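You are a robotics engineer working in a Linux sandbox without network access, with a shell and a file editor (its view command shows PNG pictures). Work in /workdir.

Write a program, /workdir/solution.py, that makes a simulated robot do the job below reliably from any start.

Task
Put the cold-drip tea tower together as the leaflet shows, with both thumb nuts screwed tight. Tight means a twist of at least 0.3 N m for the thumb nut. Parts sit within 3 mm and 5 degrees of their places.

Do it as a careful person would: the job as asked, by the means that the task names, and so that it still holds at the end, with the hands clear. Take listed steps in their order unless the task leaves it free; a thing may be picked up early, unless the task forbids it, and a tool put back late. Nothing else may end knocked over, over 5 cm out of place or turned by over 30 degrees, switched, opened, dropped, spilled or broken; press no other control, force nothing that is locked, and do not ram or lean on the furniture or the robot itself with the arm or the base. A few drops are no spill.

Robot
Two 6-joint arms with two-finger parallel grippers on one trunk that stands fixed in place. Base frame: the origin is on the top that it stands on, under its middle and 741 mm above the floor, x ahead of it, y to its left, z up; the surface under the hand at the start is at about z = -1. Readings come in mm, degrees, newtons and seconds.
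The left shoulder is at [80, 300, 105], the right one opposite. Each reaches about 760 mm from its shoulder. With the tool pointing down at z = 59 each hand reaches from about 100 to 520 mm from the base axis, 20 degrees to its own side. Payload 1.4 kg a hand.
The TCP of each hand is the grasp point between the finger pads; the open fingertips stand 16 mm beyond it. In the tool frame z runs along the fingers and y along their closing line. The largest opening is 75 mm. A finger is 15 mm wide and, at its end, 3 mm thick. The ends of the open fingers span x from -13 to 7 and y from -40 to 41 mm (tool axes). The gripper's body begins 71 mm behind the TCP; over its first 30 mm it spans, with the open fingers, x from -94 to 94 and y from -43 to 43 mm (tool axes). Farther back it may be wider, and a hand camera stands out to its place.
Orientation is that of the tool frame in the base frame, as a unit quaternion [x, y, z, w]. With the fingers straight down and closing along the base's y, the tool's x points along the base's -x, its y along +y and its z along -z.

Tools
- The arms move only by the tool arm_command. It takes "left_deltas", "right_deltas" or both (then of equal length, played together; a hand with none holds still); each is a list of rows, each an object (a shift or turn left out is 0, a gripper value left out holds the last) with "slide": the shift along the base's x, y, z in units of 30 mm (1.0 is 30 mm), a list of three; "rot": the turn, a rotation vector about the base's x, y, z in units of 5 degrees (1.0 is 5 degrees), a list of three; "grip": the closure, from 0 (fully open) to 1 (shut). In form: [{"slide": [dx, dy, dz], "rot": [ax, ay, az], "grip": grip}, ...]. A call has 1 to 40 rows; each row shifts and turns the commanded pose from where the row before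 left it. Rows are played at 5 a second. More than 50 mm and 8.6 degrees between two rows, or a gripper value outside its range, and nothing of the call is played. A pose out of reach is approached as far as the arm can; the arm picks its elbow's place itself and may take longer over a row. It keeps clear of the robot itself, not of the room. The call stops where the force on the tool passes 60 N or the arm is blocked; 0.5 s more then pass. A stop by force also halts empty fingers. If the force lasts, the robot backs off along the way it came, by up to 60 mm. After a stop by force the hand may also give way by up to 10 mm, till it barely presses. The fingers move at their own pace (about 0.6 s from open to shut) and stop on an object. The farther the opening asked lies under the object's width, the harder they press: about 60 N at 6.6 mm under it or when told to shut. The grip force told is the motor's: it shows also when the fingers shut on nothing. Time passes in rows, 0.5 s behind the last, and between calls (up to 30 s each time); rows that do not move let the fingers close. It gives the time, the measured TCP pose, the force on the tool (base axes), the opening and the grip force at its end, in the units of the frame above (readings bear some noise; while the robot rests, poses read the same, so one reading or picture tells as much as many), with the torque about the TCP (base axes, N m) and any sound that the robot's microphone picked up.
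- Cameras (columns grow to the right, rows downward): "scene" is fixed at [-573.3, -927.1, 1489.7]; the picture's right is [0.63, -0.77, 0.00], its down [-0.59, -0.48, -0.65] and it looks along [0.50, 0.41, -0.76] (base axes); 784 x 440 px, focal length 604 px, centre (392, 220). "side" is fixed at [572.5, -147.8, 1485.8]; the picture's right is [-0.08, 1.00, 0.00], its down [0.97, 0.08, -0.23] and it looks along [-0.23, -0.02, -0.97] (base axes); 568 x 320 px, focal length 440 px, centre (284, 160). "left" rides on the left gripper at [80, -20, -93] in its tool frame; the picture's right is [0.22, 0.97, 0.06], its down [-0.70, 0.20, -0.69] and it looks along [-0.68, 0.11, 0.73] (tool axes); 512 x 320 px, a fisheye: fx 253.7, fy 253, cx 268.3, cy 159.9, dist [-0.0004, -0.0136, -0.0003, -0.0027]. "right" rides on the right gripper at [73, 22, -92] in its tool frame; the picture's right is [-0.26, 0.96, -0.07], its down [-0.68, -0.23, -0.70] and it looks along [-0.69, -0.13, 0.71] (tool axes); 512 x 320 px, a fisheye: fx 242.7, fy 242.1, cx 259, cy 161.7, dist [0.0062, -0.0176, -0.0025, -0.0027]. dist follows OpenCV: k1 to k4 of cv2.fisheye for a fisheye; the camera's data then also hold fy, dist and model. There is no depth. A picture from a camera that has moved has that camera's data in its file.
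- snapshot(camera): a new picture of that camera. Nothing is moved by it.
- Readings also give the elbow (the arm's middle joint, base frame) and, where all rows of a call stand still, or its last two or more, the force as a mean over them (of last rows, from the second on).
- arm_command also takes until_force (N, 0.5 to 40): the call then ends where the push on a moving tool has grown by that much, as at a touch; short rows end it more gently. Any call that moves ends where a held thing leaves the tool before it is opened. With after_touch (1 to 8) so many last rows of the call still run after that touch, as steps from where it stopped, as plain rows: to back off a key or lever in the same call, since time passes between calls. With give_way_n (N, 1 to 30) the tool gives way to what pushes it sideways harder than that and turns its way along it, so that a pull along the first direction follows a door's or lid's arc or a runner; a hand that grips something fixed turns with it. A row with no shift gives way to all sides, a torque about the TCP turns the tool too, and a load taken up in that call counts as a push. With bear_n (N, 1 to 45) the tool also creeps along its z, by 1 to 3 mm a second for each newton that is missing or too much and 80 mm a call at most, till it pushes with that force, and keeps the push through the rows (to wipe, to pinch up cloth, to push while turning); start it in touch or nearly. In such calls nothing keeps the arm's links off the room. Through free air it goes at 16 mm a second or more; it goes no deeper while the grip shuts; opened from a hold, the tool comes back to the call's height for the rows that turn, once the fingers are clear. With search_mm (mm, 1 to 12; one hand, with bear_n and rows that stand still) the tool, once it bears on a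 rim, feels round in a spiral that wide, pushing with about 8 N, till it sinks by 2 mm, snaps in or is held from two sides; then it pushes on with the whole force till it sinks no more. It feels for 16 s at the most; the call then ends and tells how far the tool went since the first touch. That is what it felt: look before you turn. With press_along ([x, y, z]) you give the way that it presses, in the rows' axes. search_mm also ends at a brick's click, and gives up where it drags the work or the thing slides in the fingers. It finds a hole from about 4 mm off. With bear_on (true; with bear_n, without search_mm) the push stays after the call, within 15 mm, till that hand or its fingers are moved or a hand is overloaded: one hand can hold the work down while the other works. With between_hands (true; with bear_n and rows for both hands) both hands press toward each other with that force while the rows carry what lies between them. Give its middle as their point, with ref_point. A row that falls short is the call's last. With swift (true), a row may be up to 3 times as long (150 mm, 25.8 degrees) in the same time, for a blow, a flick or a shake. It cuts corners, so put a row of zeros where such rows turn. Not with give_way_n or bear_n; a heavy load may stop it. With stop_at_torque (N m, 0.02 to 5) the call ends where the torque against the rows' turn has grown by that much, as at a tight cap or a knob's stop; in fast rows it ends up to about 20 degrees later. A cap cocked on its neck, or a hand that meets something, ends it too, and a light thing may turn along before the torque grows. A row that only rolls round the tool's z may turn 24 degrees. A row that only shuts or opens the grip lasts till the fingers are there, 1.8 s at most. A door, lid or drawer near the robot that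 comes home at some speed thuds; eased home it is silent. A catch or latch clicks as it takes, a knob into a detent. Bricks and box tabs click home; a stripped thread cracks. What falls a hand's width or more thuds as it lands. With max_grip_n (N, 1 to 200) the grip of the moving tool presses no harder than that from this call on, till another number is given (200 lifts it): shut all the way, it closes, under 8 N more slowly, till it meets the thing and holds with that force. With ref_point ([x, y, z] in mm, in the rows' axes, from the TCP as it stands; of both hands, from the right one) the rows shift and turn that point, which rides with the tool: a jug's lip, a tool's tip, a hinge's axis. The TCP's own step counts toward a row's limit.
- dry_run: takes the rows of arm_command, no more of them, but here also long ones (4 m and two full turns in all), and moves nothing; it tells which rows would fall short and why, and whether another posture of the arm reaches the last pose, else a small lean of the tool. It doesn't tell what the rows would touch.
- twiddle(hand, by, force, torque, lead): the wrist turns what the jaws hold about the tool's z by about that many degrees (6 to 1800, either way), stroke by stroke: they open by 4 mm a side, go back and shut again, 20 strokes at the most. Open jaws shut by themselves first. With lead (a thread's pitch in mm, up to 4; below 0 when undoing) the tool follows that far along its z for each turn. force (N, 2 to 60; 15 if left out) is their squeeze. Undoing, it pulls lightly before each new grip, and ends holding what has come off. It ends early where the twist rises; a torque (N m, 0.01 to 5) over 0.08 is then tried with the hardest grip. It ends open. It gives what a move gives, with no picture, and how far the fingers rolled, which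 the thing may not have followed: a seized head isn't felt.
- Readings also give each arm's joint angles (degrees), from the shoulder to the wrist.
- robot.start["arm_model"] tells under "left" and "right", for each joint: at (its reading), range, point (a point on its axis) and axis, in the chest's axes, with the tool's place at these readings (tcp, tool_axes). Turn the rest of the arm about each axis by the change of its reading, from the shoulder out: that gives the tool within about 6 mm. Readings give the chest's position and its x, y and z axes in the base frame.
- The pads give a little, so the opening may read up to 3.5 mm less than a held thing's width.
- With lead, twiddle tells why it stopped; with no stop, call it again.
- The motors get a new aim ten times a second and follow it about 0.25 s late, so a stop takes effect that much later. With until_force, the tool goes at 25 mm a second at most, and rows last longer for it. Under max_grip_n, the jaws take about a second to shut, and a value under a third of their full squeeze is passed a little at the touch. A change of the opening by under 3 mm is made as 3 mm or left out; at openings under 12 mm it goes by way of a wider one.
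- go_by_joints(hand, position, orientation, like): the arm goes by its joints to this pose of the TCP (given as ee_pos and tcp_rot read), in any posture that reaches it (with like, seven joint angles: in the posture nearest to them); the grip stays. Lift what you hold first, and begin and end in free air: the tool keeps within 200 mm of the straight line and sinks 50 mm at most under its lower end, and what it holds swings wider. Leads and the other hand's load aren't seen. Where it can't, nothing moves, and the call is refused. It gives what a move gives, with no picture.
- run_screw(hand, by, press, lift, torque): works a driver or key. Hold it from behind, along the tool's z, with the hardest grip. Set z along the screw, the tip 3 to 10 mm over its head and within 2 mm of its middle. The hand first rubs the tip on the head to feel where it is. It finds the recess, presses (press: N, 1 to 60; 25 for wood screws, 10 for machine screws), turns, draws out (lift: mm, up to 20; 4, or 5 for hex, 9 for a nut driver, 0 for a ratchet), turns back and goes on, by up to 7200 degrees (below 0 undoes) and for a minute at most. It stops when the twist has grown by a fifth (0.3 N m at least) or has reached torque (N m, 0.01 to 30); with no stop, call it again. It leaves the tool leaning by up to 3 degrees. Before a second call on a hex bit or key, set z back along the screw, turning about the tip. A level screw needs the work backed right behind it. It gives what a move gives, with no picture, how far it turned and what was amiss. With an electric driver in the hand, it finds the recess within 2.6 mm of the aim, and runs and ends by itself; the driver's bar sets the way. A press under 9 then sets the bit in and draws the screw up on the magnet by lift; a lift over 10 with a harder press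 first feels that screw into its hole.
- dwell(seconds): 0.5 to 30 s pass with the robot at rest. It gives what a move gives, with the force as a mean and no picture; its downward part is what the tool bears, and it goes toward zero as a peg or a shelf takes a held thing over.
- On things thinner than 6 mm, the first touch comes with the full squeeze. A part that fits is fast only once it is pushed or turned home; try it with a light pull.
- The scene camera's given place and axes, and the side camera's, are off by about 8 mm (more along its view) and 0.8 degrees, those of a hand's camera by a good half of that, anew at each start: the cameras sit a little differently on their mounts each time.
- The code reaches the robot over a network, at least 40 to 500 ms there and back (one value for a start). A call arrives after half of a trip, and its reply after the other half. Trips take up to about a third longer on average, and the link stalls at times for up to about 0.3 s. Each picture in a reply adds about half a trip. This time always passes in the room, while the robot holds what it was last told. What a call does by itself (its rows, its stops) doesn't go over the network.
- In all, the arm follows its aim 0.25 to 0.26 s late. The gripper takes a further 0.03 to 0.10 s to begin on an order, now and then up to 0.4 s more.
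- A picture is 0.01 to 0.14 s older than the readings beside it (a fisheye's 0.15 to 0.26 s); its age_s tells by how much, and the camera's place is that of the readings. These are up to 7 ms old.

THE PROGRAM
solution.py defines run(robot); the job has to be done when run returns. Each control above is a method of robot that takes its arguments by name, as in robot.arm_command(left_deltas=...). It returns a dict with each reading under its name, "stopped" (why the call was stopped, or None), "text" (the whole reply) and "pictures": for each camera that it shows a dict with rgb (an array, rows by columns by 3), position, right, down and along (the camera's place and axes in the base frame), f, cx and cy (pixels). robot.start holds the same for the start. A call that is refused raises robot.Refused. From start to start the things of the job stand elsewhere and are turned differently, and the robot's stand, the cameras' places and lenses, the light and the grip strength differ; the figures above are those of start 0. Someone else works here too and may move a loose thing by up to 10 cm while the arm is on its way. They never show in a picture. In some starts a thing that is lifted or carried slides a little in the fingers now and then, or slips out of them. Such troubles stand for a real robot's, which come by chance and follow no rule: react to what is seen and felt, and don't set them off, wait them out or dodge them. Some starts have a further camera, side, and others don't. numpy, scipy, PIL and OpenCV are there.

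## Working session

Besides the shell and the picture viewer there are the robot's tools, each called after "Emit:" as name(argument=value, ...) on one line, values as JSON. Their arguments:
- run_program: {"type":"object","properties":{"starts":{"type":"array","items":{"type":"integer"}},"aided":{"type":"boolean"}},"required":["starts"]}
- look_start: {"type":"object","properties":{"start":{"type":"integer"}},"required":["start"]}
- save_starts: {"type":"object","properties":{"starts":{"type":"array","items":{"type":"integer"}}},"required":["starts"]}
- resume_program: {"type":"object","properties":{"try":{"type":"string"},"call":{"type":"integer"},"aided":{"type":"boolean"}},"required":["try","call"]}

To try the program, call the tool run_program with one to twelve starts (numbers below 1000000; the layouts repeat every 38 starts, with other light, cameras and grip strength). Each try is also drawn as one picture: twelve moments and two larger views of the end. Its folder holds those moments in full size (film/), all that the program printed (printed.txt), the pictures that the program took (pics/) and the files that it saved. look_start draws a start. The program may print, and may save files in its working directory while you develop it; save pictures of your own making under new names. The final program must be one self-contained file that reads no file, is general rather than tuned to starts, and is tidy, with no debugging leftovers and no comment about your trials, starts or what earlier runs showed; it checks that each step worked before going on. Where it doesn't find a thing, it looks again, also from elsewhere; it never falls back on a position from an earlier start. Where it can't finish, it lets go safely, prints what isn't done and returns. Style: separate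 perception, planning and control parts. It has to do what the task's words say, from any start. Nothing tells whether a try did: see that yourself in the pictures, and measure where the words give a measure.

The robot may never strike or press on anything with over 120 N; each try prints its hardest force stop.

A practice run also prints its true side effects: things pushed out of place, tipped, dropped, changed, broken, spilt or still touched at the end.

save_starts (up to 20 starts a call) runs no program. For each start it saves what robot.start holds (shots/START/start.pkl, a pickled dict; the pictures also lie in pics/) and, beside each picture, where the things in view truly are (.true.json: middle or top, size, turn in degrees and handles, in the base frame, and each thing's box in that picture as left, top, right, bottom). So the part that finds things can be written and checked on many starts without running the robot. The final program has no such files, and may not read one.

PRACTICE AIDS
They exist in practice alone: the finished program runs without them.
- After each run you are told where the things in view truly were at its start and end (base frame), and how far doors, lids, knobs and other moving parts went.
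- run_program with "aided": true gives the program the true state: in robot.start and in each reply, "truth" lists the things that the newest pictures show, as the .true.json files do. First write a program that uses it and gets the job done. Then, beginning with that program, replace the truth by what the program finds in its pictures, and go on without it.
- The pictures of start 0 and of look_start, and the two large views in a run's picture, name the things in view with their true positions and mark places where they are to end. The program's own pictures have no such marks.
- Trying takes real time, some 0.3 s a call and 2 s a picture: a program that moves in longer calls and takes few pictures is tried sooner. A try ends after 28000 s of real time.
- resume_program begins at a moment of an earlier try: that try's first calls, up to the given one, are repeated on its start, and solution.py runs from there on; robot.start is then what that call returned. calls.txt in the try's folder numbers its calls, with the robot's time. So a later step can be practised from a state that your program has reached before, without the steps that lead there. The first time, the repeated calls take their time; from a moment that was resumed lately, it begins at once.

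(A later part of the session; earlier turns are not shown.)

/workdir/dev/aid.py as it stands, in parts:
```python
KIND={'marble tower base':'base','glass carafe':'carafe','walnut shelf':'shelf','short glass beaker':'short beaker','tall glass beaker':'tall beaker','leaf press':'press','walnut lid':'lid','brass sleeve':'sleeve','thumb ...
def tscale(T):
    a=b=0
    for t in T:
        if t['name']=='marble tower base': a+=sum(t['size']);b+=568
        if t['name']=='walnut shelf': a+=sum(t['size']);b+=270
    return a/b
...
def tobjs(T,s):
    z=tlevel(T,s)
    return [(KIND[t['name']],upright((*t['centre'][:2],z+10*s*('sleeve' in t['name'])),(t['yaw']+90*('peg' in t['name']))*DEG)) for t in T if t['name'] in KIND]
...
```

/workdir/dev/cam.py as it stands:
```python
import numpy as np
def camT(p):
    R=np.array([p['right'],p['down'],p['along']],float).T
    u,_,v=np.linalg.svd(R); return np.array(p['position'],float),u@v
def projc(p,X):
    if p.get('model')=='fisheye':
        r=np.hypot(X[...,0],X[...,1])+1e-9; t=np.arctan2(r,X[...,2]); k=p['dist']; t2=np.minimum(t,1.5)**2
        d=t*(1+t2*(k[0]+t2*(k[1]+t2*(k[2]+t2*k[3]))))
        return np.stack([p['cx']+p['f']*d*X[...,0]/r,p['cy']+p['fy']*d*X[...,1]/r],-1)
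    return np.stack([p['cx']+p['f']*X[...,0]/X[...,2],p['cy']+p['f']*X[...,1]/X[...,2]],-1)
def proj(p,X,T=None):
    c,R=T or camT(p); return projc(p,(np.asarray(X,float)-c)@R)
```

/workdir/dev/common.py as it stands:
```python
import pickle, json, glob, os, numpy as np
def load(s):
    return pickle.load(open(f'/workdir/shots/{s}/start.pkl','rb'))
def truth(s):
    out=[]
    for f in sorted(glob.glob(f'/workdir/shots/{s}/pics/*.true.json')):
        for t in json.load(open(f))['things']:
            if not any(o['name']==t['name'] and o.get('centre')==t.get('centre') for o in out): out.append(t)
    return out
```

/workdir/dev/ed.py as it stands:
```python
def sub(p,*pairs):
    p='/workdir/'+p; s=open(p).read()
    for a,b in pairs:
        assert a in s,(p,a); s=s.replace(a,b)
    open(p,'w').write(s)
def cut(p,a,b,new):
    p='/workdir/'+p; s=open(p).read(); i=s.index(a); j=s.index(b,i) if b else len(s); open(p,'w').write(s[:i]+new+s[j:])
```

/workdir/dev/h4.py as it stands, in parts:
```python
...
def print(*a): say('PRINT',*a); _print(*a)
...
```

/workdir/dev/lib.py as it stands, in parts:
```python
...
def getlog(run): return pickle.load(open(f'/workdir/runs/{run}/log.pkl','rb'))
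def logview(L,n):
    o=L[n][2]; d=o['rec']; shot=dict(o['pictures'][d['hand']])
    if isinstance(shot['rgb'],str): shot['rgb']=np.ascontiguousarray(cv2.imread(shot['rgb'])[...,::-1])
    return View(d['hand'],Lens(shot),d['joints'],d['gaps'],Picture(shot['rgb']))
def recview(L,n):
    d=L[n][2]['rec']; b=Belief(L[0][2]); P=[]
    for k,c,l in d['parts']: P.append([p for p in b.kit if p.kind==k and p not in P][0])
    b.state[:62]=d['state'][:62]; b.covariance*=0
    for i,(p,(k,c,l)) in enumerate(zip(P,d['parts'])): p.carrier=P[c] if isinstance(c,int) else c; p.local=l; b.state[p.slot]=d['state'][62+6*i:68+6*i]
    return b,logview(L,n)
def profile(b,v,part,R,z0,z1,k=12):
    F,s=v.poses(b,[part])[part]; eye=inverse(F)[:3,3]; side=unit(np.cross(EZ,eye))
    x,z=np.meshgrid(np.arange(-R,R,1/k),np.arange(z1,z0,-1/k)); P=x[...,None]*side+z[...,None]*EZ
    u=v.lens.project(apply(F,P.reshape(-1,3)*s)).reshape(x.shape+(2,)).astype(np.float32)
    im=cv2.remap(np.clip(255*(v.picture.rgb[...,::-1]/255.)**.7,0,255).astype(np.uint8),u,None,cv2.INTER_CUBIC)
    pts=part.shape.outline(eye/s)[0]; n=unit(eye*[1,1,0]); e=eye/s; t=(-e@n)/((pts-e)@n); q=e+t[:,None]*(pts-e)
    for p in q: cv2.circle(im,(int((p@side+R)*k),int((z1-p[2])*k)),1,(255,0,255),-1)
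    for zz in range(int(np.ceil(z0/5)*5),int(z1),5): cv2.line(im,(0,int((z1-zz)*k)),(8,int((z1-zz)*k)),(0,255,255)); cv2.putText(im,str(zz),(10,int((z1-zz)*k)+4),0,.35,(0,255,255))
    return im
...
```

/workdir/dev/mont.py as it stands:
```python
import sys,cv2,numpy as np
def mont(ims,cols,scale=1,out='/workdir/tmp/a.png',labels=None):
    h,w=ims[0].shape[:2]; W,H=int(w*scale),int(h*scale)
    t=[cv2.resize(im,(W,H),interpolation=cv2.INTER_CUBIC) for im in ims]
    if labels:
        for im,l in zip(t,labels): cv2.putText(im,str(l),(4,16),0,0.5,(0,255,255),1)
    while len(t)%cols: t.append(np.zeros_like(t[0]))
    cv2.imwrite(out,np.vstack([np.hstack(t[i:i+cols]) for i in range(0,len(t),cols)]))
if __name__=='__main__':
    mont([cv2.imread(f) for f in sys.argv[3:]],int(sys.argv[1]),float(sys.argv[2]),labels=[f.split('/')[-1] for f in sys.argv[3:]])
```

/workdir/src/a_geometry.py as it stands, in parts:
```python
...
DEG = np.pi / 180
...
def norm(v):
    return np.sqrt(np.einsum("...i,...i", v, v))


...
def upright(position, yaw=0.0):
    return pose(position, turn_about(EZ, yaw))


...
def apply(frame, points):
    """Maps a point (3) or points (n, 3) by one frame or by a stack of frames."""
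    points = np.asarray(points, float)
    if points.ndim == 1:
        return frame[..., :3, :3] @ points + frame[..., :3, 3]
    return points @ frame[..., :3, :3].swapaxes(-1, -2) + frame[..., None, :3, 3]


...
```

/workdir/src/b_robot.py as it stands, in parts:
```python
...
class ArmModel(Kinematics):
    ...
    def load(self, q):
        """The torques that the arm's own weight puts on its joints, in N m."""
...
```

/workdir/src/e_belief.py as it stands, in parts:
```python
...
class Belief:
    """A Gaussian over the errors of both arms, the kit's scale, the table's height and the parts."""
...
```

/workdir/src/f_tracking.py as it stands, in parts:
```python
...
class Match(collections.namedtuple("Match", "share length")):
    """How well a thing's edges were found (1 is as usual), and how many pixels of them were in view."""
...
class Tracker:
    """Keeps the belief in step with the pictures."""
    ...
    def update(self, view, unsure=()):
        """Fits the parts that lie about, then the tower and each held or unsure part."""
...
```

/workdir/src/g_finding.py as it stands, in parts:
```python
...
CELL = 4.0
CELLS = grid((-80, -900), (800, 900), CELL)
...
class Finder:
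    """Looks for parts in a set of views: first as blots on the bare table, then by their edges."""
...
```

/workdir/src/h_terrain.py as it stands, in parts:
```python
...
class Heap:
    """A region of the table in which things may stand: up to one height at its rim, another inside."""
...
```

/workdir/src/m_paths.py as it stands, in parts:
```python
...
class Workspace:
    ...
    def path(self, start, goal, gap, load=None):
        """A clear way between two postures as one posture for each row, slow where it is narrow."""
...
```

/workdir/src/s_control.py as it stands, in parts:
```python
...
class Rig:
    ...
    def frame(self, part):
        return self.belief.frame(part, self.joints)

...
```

```bash
cd /workdir/dev; python - <<'E'
from ed import *
cut('dev/lib.py','def recview','def profile','''def setparts(b,parts):
    for p,(k,c,l) in zip(b.kit,parts): p.carrier=b.kit[c] if isinstance(c,int) else c; p.local=l
def recview(L,n):
    d=L[n][2]['rec']; b=Belief(L[0][2]); b.covariance*=0; v=logview(L,n)
    if 'matches' in d:
        setparts(b,d['parts']); b.state=d['state'].copy(); v.matches={p:Match(*m) for p,m in zip(b.kit,d['matches'])}; return b,v
    P=[]
    for k,c,l in d['parts']: P.append([p for p in b.kit if p.kind==k and p not in P][0])
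    b.state[:62]=d['state'][:62]
    for i,(p,(k,c,l)) in enumerate(zip(P,d['parts'])): p.carrier=P[c] if isinstance(c,int) else c; p.local=l; b.state[p.slot]=d['state'][62+6*i:68+6*i]
    return b,v
def ck(run,tag='0'):
    d=pickle.load(open(f'/workdir/runs/{run}/ck_{tag}.pkl','rb')); b=Belief(getlog(run)[0][2]); setparts(b,d['parts']); b.state,b.covariance=d['state'],d['cov']; H={}
    for k,v in d['heaps'].items(): H[k]=Heap.__new__(Heap); H[k].__dict__.update(v)
    return b,H
def report(b,T):
    O=tobjs(T,tscale(T)); out=[]
    for p in b.kit:
        if not p.located: out.append(p.kind+':MISSING'); continue
        k,G=min(O,key=lambda o:norm(o[1][:2,3]-b.frame(p)[:2,3])+5*(o[0]!=p.kind)); d=norm(G[:2,3]-b.frame(p)[:2,3])
        out.append('%.0f'%d if k==p.kind and d<12 else '%s:?(%s %.0f)'%(p.kind,k,d))
    return ' '.join(out)
''')
E
cat > sr.py <<'E'
from lib import *
ims=[]
for run in sys.argv[1:]:
    run=os.path.basename(run); st=int(run.split('start')[1]); b,H=ck(run); T=truth(st%38); L=getlog(run); N=[i for i,e in enumerate(L) if 'rec' in e[2] and i<=pickle.load(open(f'/workdir/runs/{run}/ck_0.pkl','rb'))['n']]
    print(run,len(N),report(b,T),'s %.3f'%(b.scale-tscale(T)),open(f'/workdir/runs/{run}/notes.txt').read().split()[-1][:4])
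    f=Finder(Tracker(b),[logview(L,n) for n in N]); G=np.clip(f.bare/1.5,0,1); im=np.uint8(255*np.dstack([G,G,G])); im[f.cover<.05]=(120,0,0); im[abs(H['room'].side)<5]=(0,0,255)
    for t in T:
        if t['name'] not in KIND: cv2.polylines(im,[np.int32((apply(upright(t['centre'],t['yaw']*DEG),np.array([[1,1,0],[-1,1,0],[-1,-1,0],[1,-1,0]])*t['size']/2)-CELLS[0,0])[:,:2]/CELL)],1,(0,255,0))
    im=im.transpose(1,0,2)[::-1,::-1].copy(); cv2.putText(im,str(st),(5,15),0,.5,(0,255,255)); ims.append(im)
mont(ims,3 if len(ims)<10 else 4,1.1 if len(ims)<10 else .9)
E
python sr.py ../runs/021*; grep -c look ../runs/021*/notes.txt; cut -c1-100 ../runs/021_start2/notes.txt
```

```text
021_start18 17 2 3 2 2 2 2 1 1 1 0 1 1 2 s 0.003 132.
021_start2 31 4 3 5 4 3 4 4 5 5 5 5 4 5 s 0.000 243.
../runs/021_start18/notes.txt:17
../runs/021_start2/notes.txt:31
  look 6 l t33 gap75.0 [-1.1 -0.9 -4.3] 
  look 8 l t37 gap75.0 [0.7 1.5 2.7] 
  look 10 l t40 gap75.0 [1.6 2.0 5.2] 
  look 12 l t44 gap75.0 [2.9 1.7 4.1] 
  look 14 l t49 gap75.0 [ 0.2 -1.8 -2.9] 
  look 16 l t52 gap75.0 [ 1.1  0.9 -1.5] 
  look 19 r t63 gap75.0 [ 0.4 -2.4  2.3] 
  look 21 r t66 gap75.0 [0.8 0.1 0.4] 
  look 23 r t70 gap75.0 [ 1.6  1.4 -3.8] 
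  look 25 r t75 gap75.0 [ 1.5 -0.1  3.3] 
  look 27 r t78 gap75.0 [-3.3  0.4 -5.9] 
  look 29 r t84 gap75.0 [-0.5 -1.8  3.9] 
  look 32 l t98 gap75.0 [ 0.5  1.4 -1.3]  | base 95% err[-0.1  4.7  2.1]
  look 34 l t106 gap75.0 [ 2.9 -2.2  2.8]  | base 74% err[0.6 5.0 3.1]
  look 36 l t111 gap75.0 [-0.2 -0.5  1.0] 
  look 39 r t123 gap75.0 [1.7 0.2 0.6] 
  look 41 r t127 gap75.0 [1.2 2.9 1.9]  | base 100% err[1.0 4.5 2.3]
  look 43 r t135 gap75.0 [-5.1  2.4 -4.0]  | base 92% err[1.3 3.8 1.9]
  look 45 r t158 gap75.0 [ 2.7 -0.9  1.8] 
  look 47 r t164 gap75.0 [ 1.2 -0.4  1.7] 
  look 49 r t170 gap75.0 [-3.8  1.3 -2.0]  | base 109% err[1.8 3.7 3.2]
  look 52 l t180 gap75.0 [2.4 1.4 1.8] 
  look 54 l t186 gap75.0 [0.7 2.2 2.0]  | base 5% err[1.8 3.8 3.2]
  look 56 l t192 gap75.0 [ 0.1 -3.1 -3.2] 
  look 59 l t217 gap75.0 [-0.7  0.0  2.3] 
  look 61 l t227 gap75.0 [-2.1  1.5  0.4] 
  look 63 l t234 gap75.0 [ 0.0  3.2 -0.2]  | base 79% err[1.5 3.9 4.1]
  look 66 r t246 gap75.0 [ 0.2 -1.6 -2.3] 
  look 68 r t254 gap75.0 [-3.3  0.1  0.4]  | base 108% err[1.3 4.0 4.0]
  look 70 r t262 gap75.0 [-3.1  0.8 -2.2] 
  look 72 r t272 gap75.0 [ 0.4 -0.7  1.0] 
CHECKPOINT 0 74
PRINT 31 views
real 243.4971137046814
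```

View /workdir/tmp/a.png

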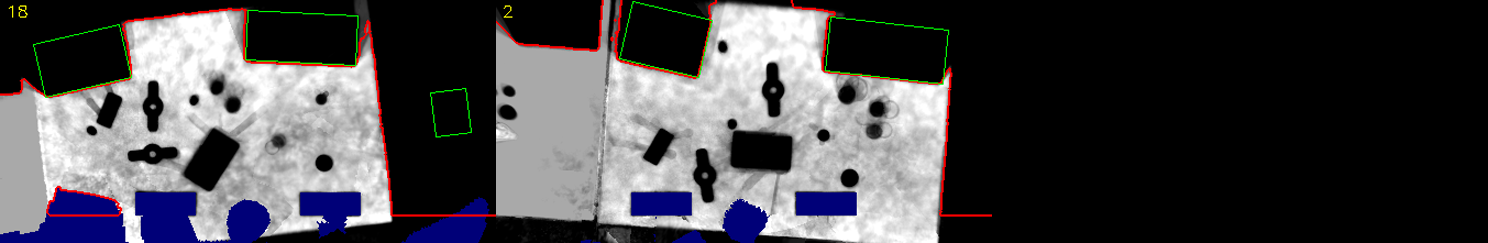

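```bash
cd /workdir/runs; grep -v "look\|CHECK" 012_start1/notes.txt | tail -22 | cut -c1-260; echo; grep -v "look\|CHECK" 014_start1/notes.txt | tail -42 | cut -c1-150 | sed 's/  */ /g'
```

```text
    [-6.1  1.8 -3.7] [  7.0 -16.0  11.0] [-0.4 -0.6  0.4 -0.1  0.4 -0.7] 52.9 nut [189.0, -39.0, 233.0] yaw -151.0 tilt 0 base [260.0, -66.0, 115.0] -21.0
stroke 7 92.50000000000001 gap 25.4 nut [189.0, -39.0, 233.0] yaw -149.0 tilt 0 base [260.0, -66.0, 115.0] -21.0
    [-5.8  4.1 -6.9] [-7.0 -8.0  5.0] [ 0.0 -0.6  0.2 -0.1  0.3 -0.3] 52.6 nut [189.0, -39.0, 232.0] yaw 119.0 tilt 0 base [260.0, -66.0, 115.0] -21.0
stroke 8 92.50000000000001 gap 25.4 nut [189.0, -39.0, 232.0] yaw 121.0 tilt 0 base [260.0, -66.0, 115.0] -21.0
stroke 9 92.50000000000001 gap 25.4 nut [189.0, -38.0, 232.0] yaw 31.0 tilt 0 base [260.0, -66.0, 115.0] -21.0
    [-1.1 -3.3  8.5] [33.0  9.0 16.0] [ 0.2 -0.5 -0.4 -0.1 -0.1 -0.4] 117.1 nut [189.0, -38.0, 232.0] yaw 4.0 tilt 0 base [260.0, -66.0, 115.0] -21.0
    [-1.6  0.7  2.2] [  6.0 -10.0  17.0] [ 0.3 -0.6 -0.6  0.1  0.0  0.3] 108.8 nut [189.0, -39.0, 232.0] yaw -4.0 tilt 0 base [260.0, -66.0, 115.0] -21.0
    [-3.5  4.8  1.1] [13.0 -8.0 29.0] [-0.0 -0.5 -0.2  0.2 -0.0 -0.7] 102.4 nut [189.0, -39.0, 232.0] yaw -11.0 tilt 0 base [260.0, -66.0, 115.0] -21.0
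    [-4.0  5.2 -0.2] [-8.0 -6.0 26.0] [-0.7 -0.6 -0.1 -0.1 -0.0 -1.1] 98.9 nut [189.0, -39.0, 232.0] yaw -14.0 tilt 0 base [260.0, -66.0, 115.0] -21.0
    [-3.7  3.9 -0.5] [-16.0  -3.0  30.0] [-0.4 -0.5 -0.3 -0.3 -0.0 -0.7] 94.7 nut [189.0, -39.0, 232.0] yaw -18.0 tilt 0 base [260.0, -66.0, 115.0] -21.0
    [-4.5  2.9 -1.7] [ -3.0 -15.0  36.0] [ 0.1 -0.5 -0.3 -0.4 -0.1 -0.4] 90.8 nut [190.0, -38.0, 232.0] yaw -21.0 tilt 0 base [260.0, -66.0, 115.0] -22.0
    [-3.5  1.0  1.4] [17.0 -2.0 41.0] [ 0.1 -0.9 -0.3  0.0 -0.3 -0.7] 87.4 nut [190.0, -38.0, 232.0] yaw -25.0 tilt 0 base [260.0, -66.0, 115.0] -22.0
    [ 0.0 -1.5  6.4] [ 26.0 -10.0  61.0] [-0.7 -0.6 -0.4 -0.2 -0.2 -1.3] 84.2 nut [191.0, -38.0, 232.0] yaw -27.0 tilt 0 base [261.0, -67.0, 115.0] -22.0
    [-4.1  2.6 -0.5] [11.0 -5.0 44.0] [-1.1 -0.5 -0.3 -0.6 -0.2 -1.1] 80.3 nut [193.0, -37.0, 232.0] yaw -31.0 tilt 0 base [262.0, -68.0, 115.0] -24.0
    [-2.7  2.3  0.0] [12.0 19.0 41.0] [-1.5 -1.0 -0.6 -0.4 -0.0 -1.8] 77.1 nut [194.0, -37.0, 232.0] yaw -34.0 tilt 0 base [262.0, -70.0, 115.0] -26.0
    [-4.6  4.4 -2.9] [ -5.0 -24.0  60.0] [-3.3 -0.1 -0.5 -0.6  0.1 -1.4] 72.8 nut [196.0, -38.0, 232.0] yaw -38.0 tilt 0 base [262.0, -74.0, 115.0] -29.0
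    [-3.1  3.7  0.2] [ -9.0 -10.0  44.0] [-0.6  0.0 -0.2  0.0 -0.1 -0.9] 68.6 nut [193.0, -38.0, 232.0] yaw -42.0 tilt 0 base [256.0, -79.0, 115.0] -33.0
    [-4.1  2.4 -3.8] [-8.0  9.0 45.0] [-1.0 -0.8 -0.5 -0.2  0.2 -1.3] 65.0 nut [193.0, -37.0, 232.0] yaw -46.0 tilt 0 base [254.0, -82.0, 115.0] -37.0
    [-3.2  3.2 -0.7] [ -8.0 -13.0  39.0] [-2.9  0.1 -0.4 -0.3  0.2 -1.2] 61.2 nut [195.0, -38.0, 232.0] yaw -49.0 tilt 0 base [253.0, -87.0, 115.0] -40.0
    [-2.9  2.8 -0.1] [ 3.0 -8.0 35.0] [-1.3  0.1 -0.2 -0.4  0.3 -0.7] 57.0 nut [194.0, -38.0, 232.0] yaw -53.0 tilt 0 base [248.0, -91.0, 115.0] -44.0
    [-3.2  3.6 -1.0] [ -9.0 -13.0  40.0] [-1.4  0.3 -0.3 -0.1  0.2 -0.8] 53.2 nut [194.0, -38.0, 232.0] yaw -57.0 tilt 0 base [245.0, -94.0, 115.0] -48.0
real 358.44244718551636

 [-1.1 -1.9 4.1] [-16.0 -8.0 4.0] [-0.1 -0.7 -1.1 -0.3 -0.1 -0.4] 138.0 nut [189.0, -38.0, 232.0] yaw 24.0 tilt 0 base [260.0, -66.0, 115.0] -2
 [-1.4 -1.9 3.2] [-14.0 -6.0 9.0] [ 0.1 -0.7 -0.9 -0.3 -0.0 -0.2] 130.4 nut [189.0, -39.0, 232.0] yaw 17.0 tilt 0 base [260.0, -66.0, 115.0] -2
 [-0.8 -3.7 4.9] [-8.0 -5.0 12.0] [ 0.1 -0.7 -0.9 -0.2 0.1 -0.2] 123.1 nut [189.0, -39.0, 232.0] yaw 10.0 tilt 0 base [260.0, -66.0, 115.0] -21.0
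 [-0.8 -0.5 3.1] [-16.0 -16.0 15.0] [-0.1 -0.7 -0.7 -0.1 0.0 -0.5] 116.2 nut [189.0, -39.0, 232.0] yaw 3.0 tilt 0 base [260.0, -66.0, 115.0] -21
 [-1.0 2.9 -2.4] [ 6.0 5.0 14.0] [ 0.0 -0.5 -0.7 0.2 0.2 -0.3] 108.6 nut [189.0, -39.0, 232.0] yaw -4.0 tilt 0 base [260.0, -66.0, 115.0] -21.0
 [-3.4 2.1 -0.5] [ 15.0 -15.0 21.0] [ 0.3 -0.5 -0.4 -0.2 -0.2 -0.5] 101.8 nut [189.0, -38.0, 232.0] yaw -11.0 tilt 0 base [260.0, -66.0, 115.0] -
 [-3.1 -0.2 3.2] [ 17.0 -15.0 41.0] [ 0.4 -0.3 -0.7 -0.0 -0.3 -0.8] 94.9 nut [189.0, -38.0, 232.0] yaw -18.0 tilt 0 base [260.0, -66.0, 115.0] -2
 [-5.4 4.0 -0.1] [ -1.0 -16.0 40.0] [-0.5 -0.7 -0.3 -0.4 -0.3 -1.3] 88.2 nut [189.0, -38.0, 232.0] yaw -24.0 tilt 0 base [260.0, -66.0, 115.0] -2
 [-4.4 2.7 -0.4] [ 7.0 -1.0 48.0] [-0.8 -1.2 -0.7 -0.3 -0.4 -2.0] 81.7 nut [190.0, -38.0, 232.0] yaw -30.0 tilt 0 base [260.0, -66.0, 115.0] -22.0
 [-4.6 3.7 -0.4] [18.0 -5.0 52.0] [-0.8 -2.5 -0.4 -1.1 -0.4 -2.2] 74.8 nut [192.0, -35.0, 232.0] yaw -36.0 tilt 0 base [262.0, -65.0, 115.0] -23.0
 [-4.4 4.1 0.4] [ 21.0 -15.0 65.0] [-1.0 -2.5 -0.1 -1.2 -0.9 -2.7] 68.6 nut [193.0, -34.0, 232.0] yaw -40.0 tilt 0 base [262.0, -65.0, 115.0] -2
 [-5.4 4.4 -1.6] [ 2.0 -32.0 77.0] [-1.1 -2.5 -0.5 -1.4 -0.2 -2.1] 60.3 nut [193.0, -34.0, 232.0] yaw -41.0 tilt 0 base [263.0, -65.0, 115.0] -2
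 [-5.5 3.7 -2.4] [-13.0 -24.0 58.0] [-0.8 -2.0 -0.7 -1.0 -0.2 -1.4] 52.1 nut [194.0, -34.0, 232.0] yaw -41.0 tilt 0 base [263.0, -65.0, 115.0] -2
stroke 1 92.5 gap 27.3 52.1 nut [193.0, -34.0, 232.0] yaw -41.0 tilt 0 base [263.0, -65.0, 115.0] -24.0
 [-1.5 -4.3 4.9] [29.0 -6.0 42.0] [-0.6 -1.6 -0.5 0.4 -0.3 -1.4] 139.5 nut [194.0, -32.0, 232.0] yaw -42.0 tilt 0 base [263.0, -64.0, 115.0] -25.
 [-0.4 -2.8 3.9] [-6.0 5.0 34.0] [-1.0 0.2 -0.5 -0.0 -0.2 -1.0] 131.5 nut [194.0, -32.0, 232.0] yaw -42.0 tilt 0 base [263.0, -64.0, 115.0] -25.
 [-0.9 -2.0 5.2] [-14.0 13.0 14.0] [-0.4 -0.1 -0.5 0.0 0.1 -0.3] 123.3 nut [194.0, -32.0, 232.0] yaw -42.0 tilt 0 base [263.0, -64.0, 115.0] -
 [-1.3 0.1 0.9] [-4.0 -7.0 29.0] [-0.8 -1.4 -0.4 -0.4 -0.0 -1.0] 116.6 nut [194.0, -32.0, 232.0] yaw -42.0 tilt 0 base [263.0, -64.0, 115.0] -25.
 [-2.5 2.4 0.8] [ 2.0 -2.0 72.0] [-2.6 -3.3 -0.0 -0.3 -0.5 -3.4] 112.2 nut [196.0, -29.0, 232.0] yaw -43.0 tilt 0 base [264.0, -63.0, 115.0] -26.
 [-4.3 5.2 -1.1] [ -3.0 -17.0 89.0] [-3.3 -3.8 0.1 -0.5 -0.2 -3.4] 104.6 nut [198.0, -27.0, 232.0] yaw -45.0 tilt 0 base [265.0, -62.0, 115.0] -
 [-3.9 3.6 -1.5] [ 5.0 -1.0 58.0] [-3.3 -2.3 -0.0 -0.9 -0.1 -2.7] 96.5 nut [198.0, -27.0, 232.0] yaw -45.0 tilt 0 base [265.0, -62.0, 115.0] -27.0
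 [-2.4 3.1 -1.9] [ 1.0 5.0 42.0] [-2.9 -0.6 -0.0 -0.1 0.2 -2.2] 88.5 nut [198.0, -27.0, 232.0] yaw -46.0 tilt 0 base [265.0, -62.0, 115.0] -27.0
 [-0.1 -1.8 2.6] [ -2.0 -13.0 33.0] [-2.1 0.2 -0.3 -0.4 0.2 -1.0] 80.2 nut [198.0, -27.0, 232.0] yaw -46.0 tilt 0 base [265.0, -62.0, 115.0] -2
 [-2.5 3.7 -4.7] [ 6.0 13.0 -5.0] [-1.3 -1.4 -0.4 -0.4 0.3 -0.5] 72.2 nut [198.0, -27.0, 232.0] yaw -46.0 tilt 0 base [265.0, -62.0, 115.0] -27.0
 [-4.1 3.5 -3.4] [ 2.0 -12.0 38.0] [-1.3 -2.5 -0.4 -1.0 0.1 -1.7] 66.6 nut [198.0, -27.0, 232.0] yaw -46.0 tilt 0 base [265.0, -62.0, 115.0] -2
 [-3.7 4.1 0.9] [ 22.0 -23.0 71.0] [-1.4 -3.4 -0.1 -1.3 -0.2 -2.8] 60.9 nut [199.0, -26.0, 232.0] yaw -47.0 tilt 0 base [266.0, -61.0, 115.0] -2
 [-4.8 4.3 -2.3] [ 18.0 -13.0 49.0] [-0.9 -3.4 -0.2 -1.7 -0.3 -1.9] 53.1 nut [199.0, -25.0, 232.0] yaw -48.0 tilt 0 base [266.0, -60.0, 115.0] -2
stroke 2 92.5 gap 26.7 52.2 nut [199.0, -26.0, 232.0] yaw -47.0 tilt 0 base [266.0, -61.0, 115.0] -28.0
 [-3.0 -0.7 4.7] [-5.0 -5.0 52.0] [-1.6 -3.8 0.2 0.2 -0.1 -2.3] 140.2 nut [201.0, -22.0, 232.0] yaw -49.0 tilt 0 base [267.0, -59.0, 115.0] -29.
 [-1.6 -1.5 4.3] [-5.0 9.0 43.0] [-1.5 -1.9 0.2 -0.1 -0.1 -1.9] 132.2 nut [201.0, -22.0, 232.0] yaw -49.0 tilt 0 base [267.0, -59.0, 115.0] -29.
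 [-1.0 4.0 -4.6] [-20.0 8.0 31.0] [-1.3 -1.0 0.1 -0.3 0.0 -1.0] 123.9 nut [201.0, -22.0, 232.0] yaw -49.0 tilt 0 base [267.0, -59.0, 115.0] -
 [ 1.8 -1.3 2.8] [-23.0 19.0 13.0] [-1.1 -1.1 0.1 -0.4 -0.0 -0.7] 116.3 nut [201.0, -22.0, 232.0] yaw -49.0 tilt 0 base [267.0, -59.0, 115.0] -
 [-2.3 3.7 -3.8] [-4.0 -1.0 25.0] [-1.2 -1.6 0.2 -0.6 0.2 -0.9] 108.9 nut [201.0, -22.0, 232.0] yaw -49.0 tilt 0 base [267.0, -59.0, 115.0] -29.
 [-2.7 4.0 -0.1] [20.0 3.0 77.0] [-2.9 -3.3 0.5 -0.6 -0.4 -3.4] 104.8 nut [203.0, -19.0, 232.0] yaw -51.0 tilt 0 base [268.0, -58.0, 115.0] -30.
 [-3.3 2.8 -1.0] [14.0 1.0 72.0] [-4.2 -4.2 0.3 -1.1 -0.2 -3.5] 97.4 nut [205.0, -17.0, 232.0] yaw -52.0 tilt 0 base [269.0, -57.0, 115.0] -31.0
 [-2.8 5.2 -0.5] [12.0 3.0 57.0] [-3.7 -2.3 0.4 -0.9 0.0 -2.7] 89.2 nut [205.0, -17.0, 232.0] yaw -52.0 tilt 0 base [269.0, -57.0, 115.0] -31.0
 [-2.2 3.2 -2.0] [ 1.0 3.0 40.0] [-3.5 -1.1 0.0 -0.9 0.4 -1.9] 80.8 nut [205.0, -17.0, 232.0] yaw -52.0 tilt 0 base [269.0, -57.0, 115.0] -31.0
 [-3.2 3.0 -3.0] [ 3.0 0.0 24.0] [-2.3 -1.3 0.2 -0.5 0.2 -1.2] 73.0 nut [205.0, -17.0, 232.0] yaw -52.0 tilt 0 base [269.0, -57.0, 115.0] -31.0
 [-0.3 2.8 2.1] [13.0 15.0 5.0] [-1.6 -2.6 0.3 -0.6 0.5 -1.1] 65.5 nut [204.0, -17.0, 232.0] yaw -52.0 tilt 0 base [269.0, -57.0, 115.0] -31.0
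 [-2.8 1.6 0.4] [26.0 -4.0 43.0] [-1.2 -2.9 -0.1 -1.3 0.1 -2.2] 60.1 nut [203.0, -19.0, 232.0] yaw -52.0 tilt 0 base [268.0, -57.0, 115.0] -31.0
 [-4.6 4.4 -0.1] [ 17.0 -16.0 58.0] [-0.7 -3.7 0.1 -1.7 -0.1 -2.4] 53.6 nut [204.0, -17.0, 232.0] yaw -53.0 tilt 0 base [268.0, -56.0, 115.0] -3
real 364.4885058403015
```

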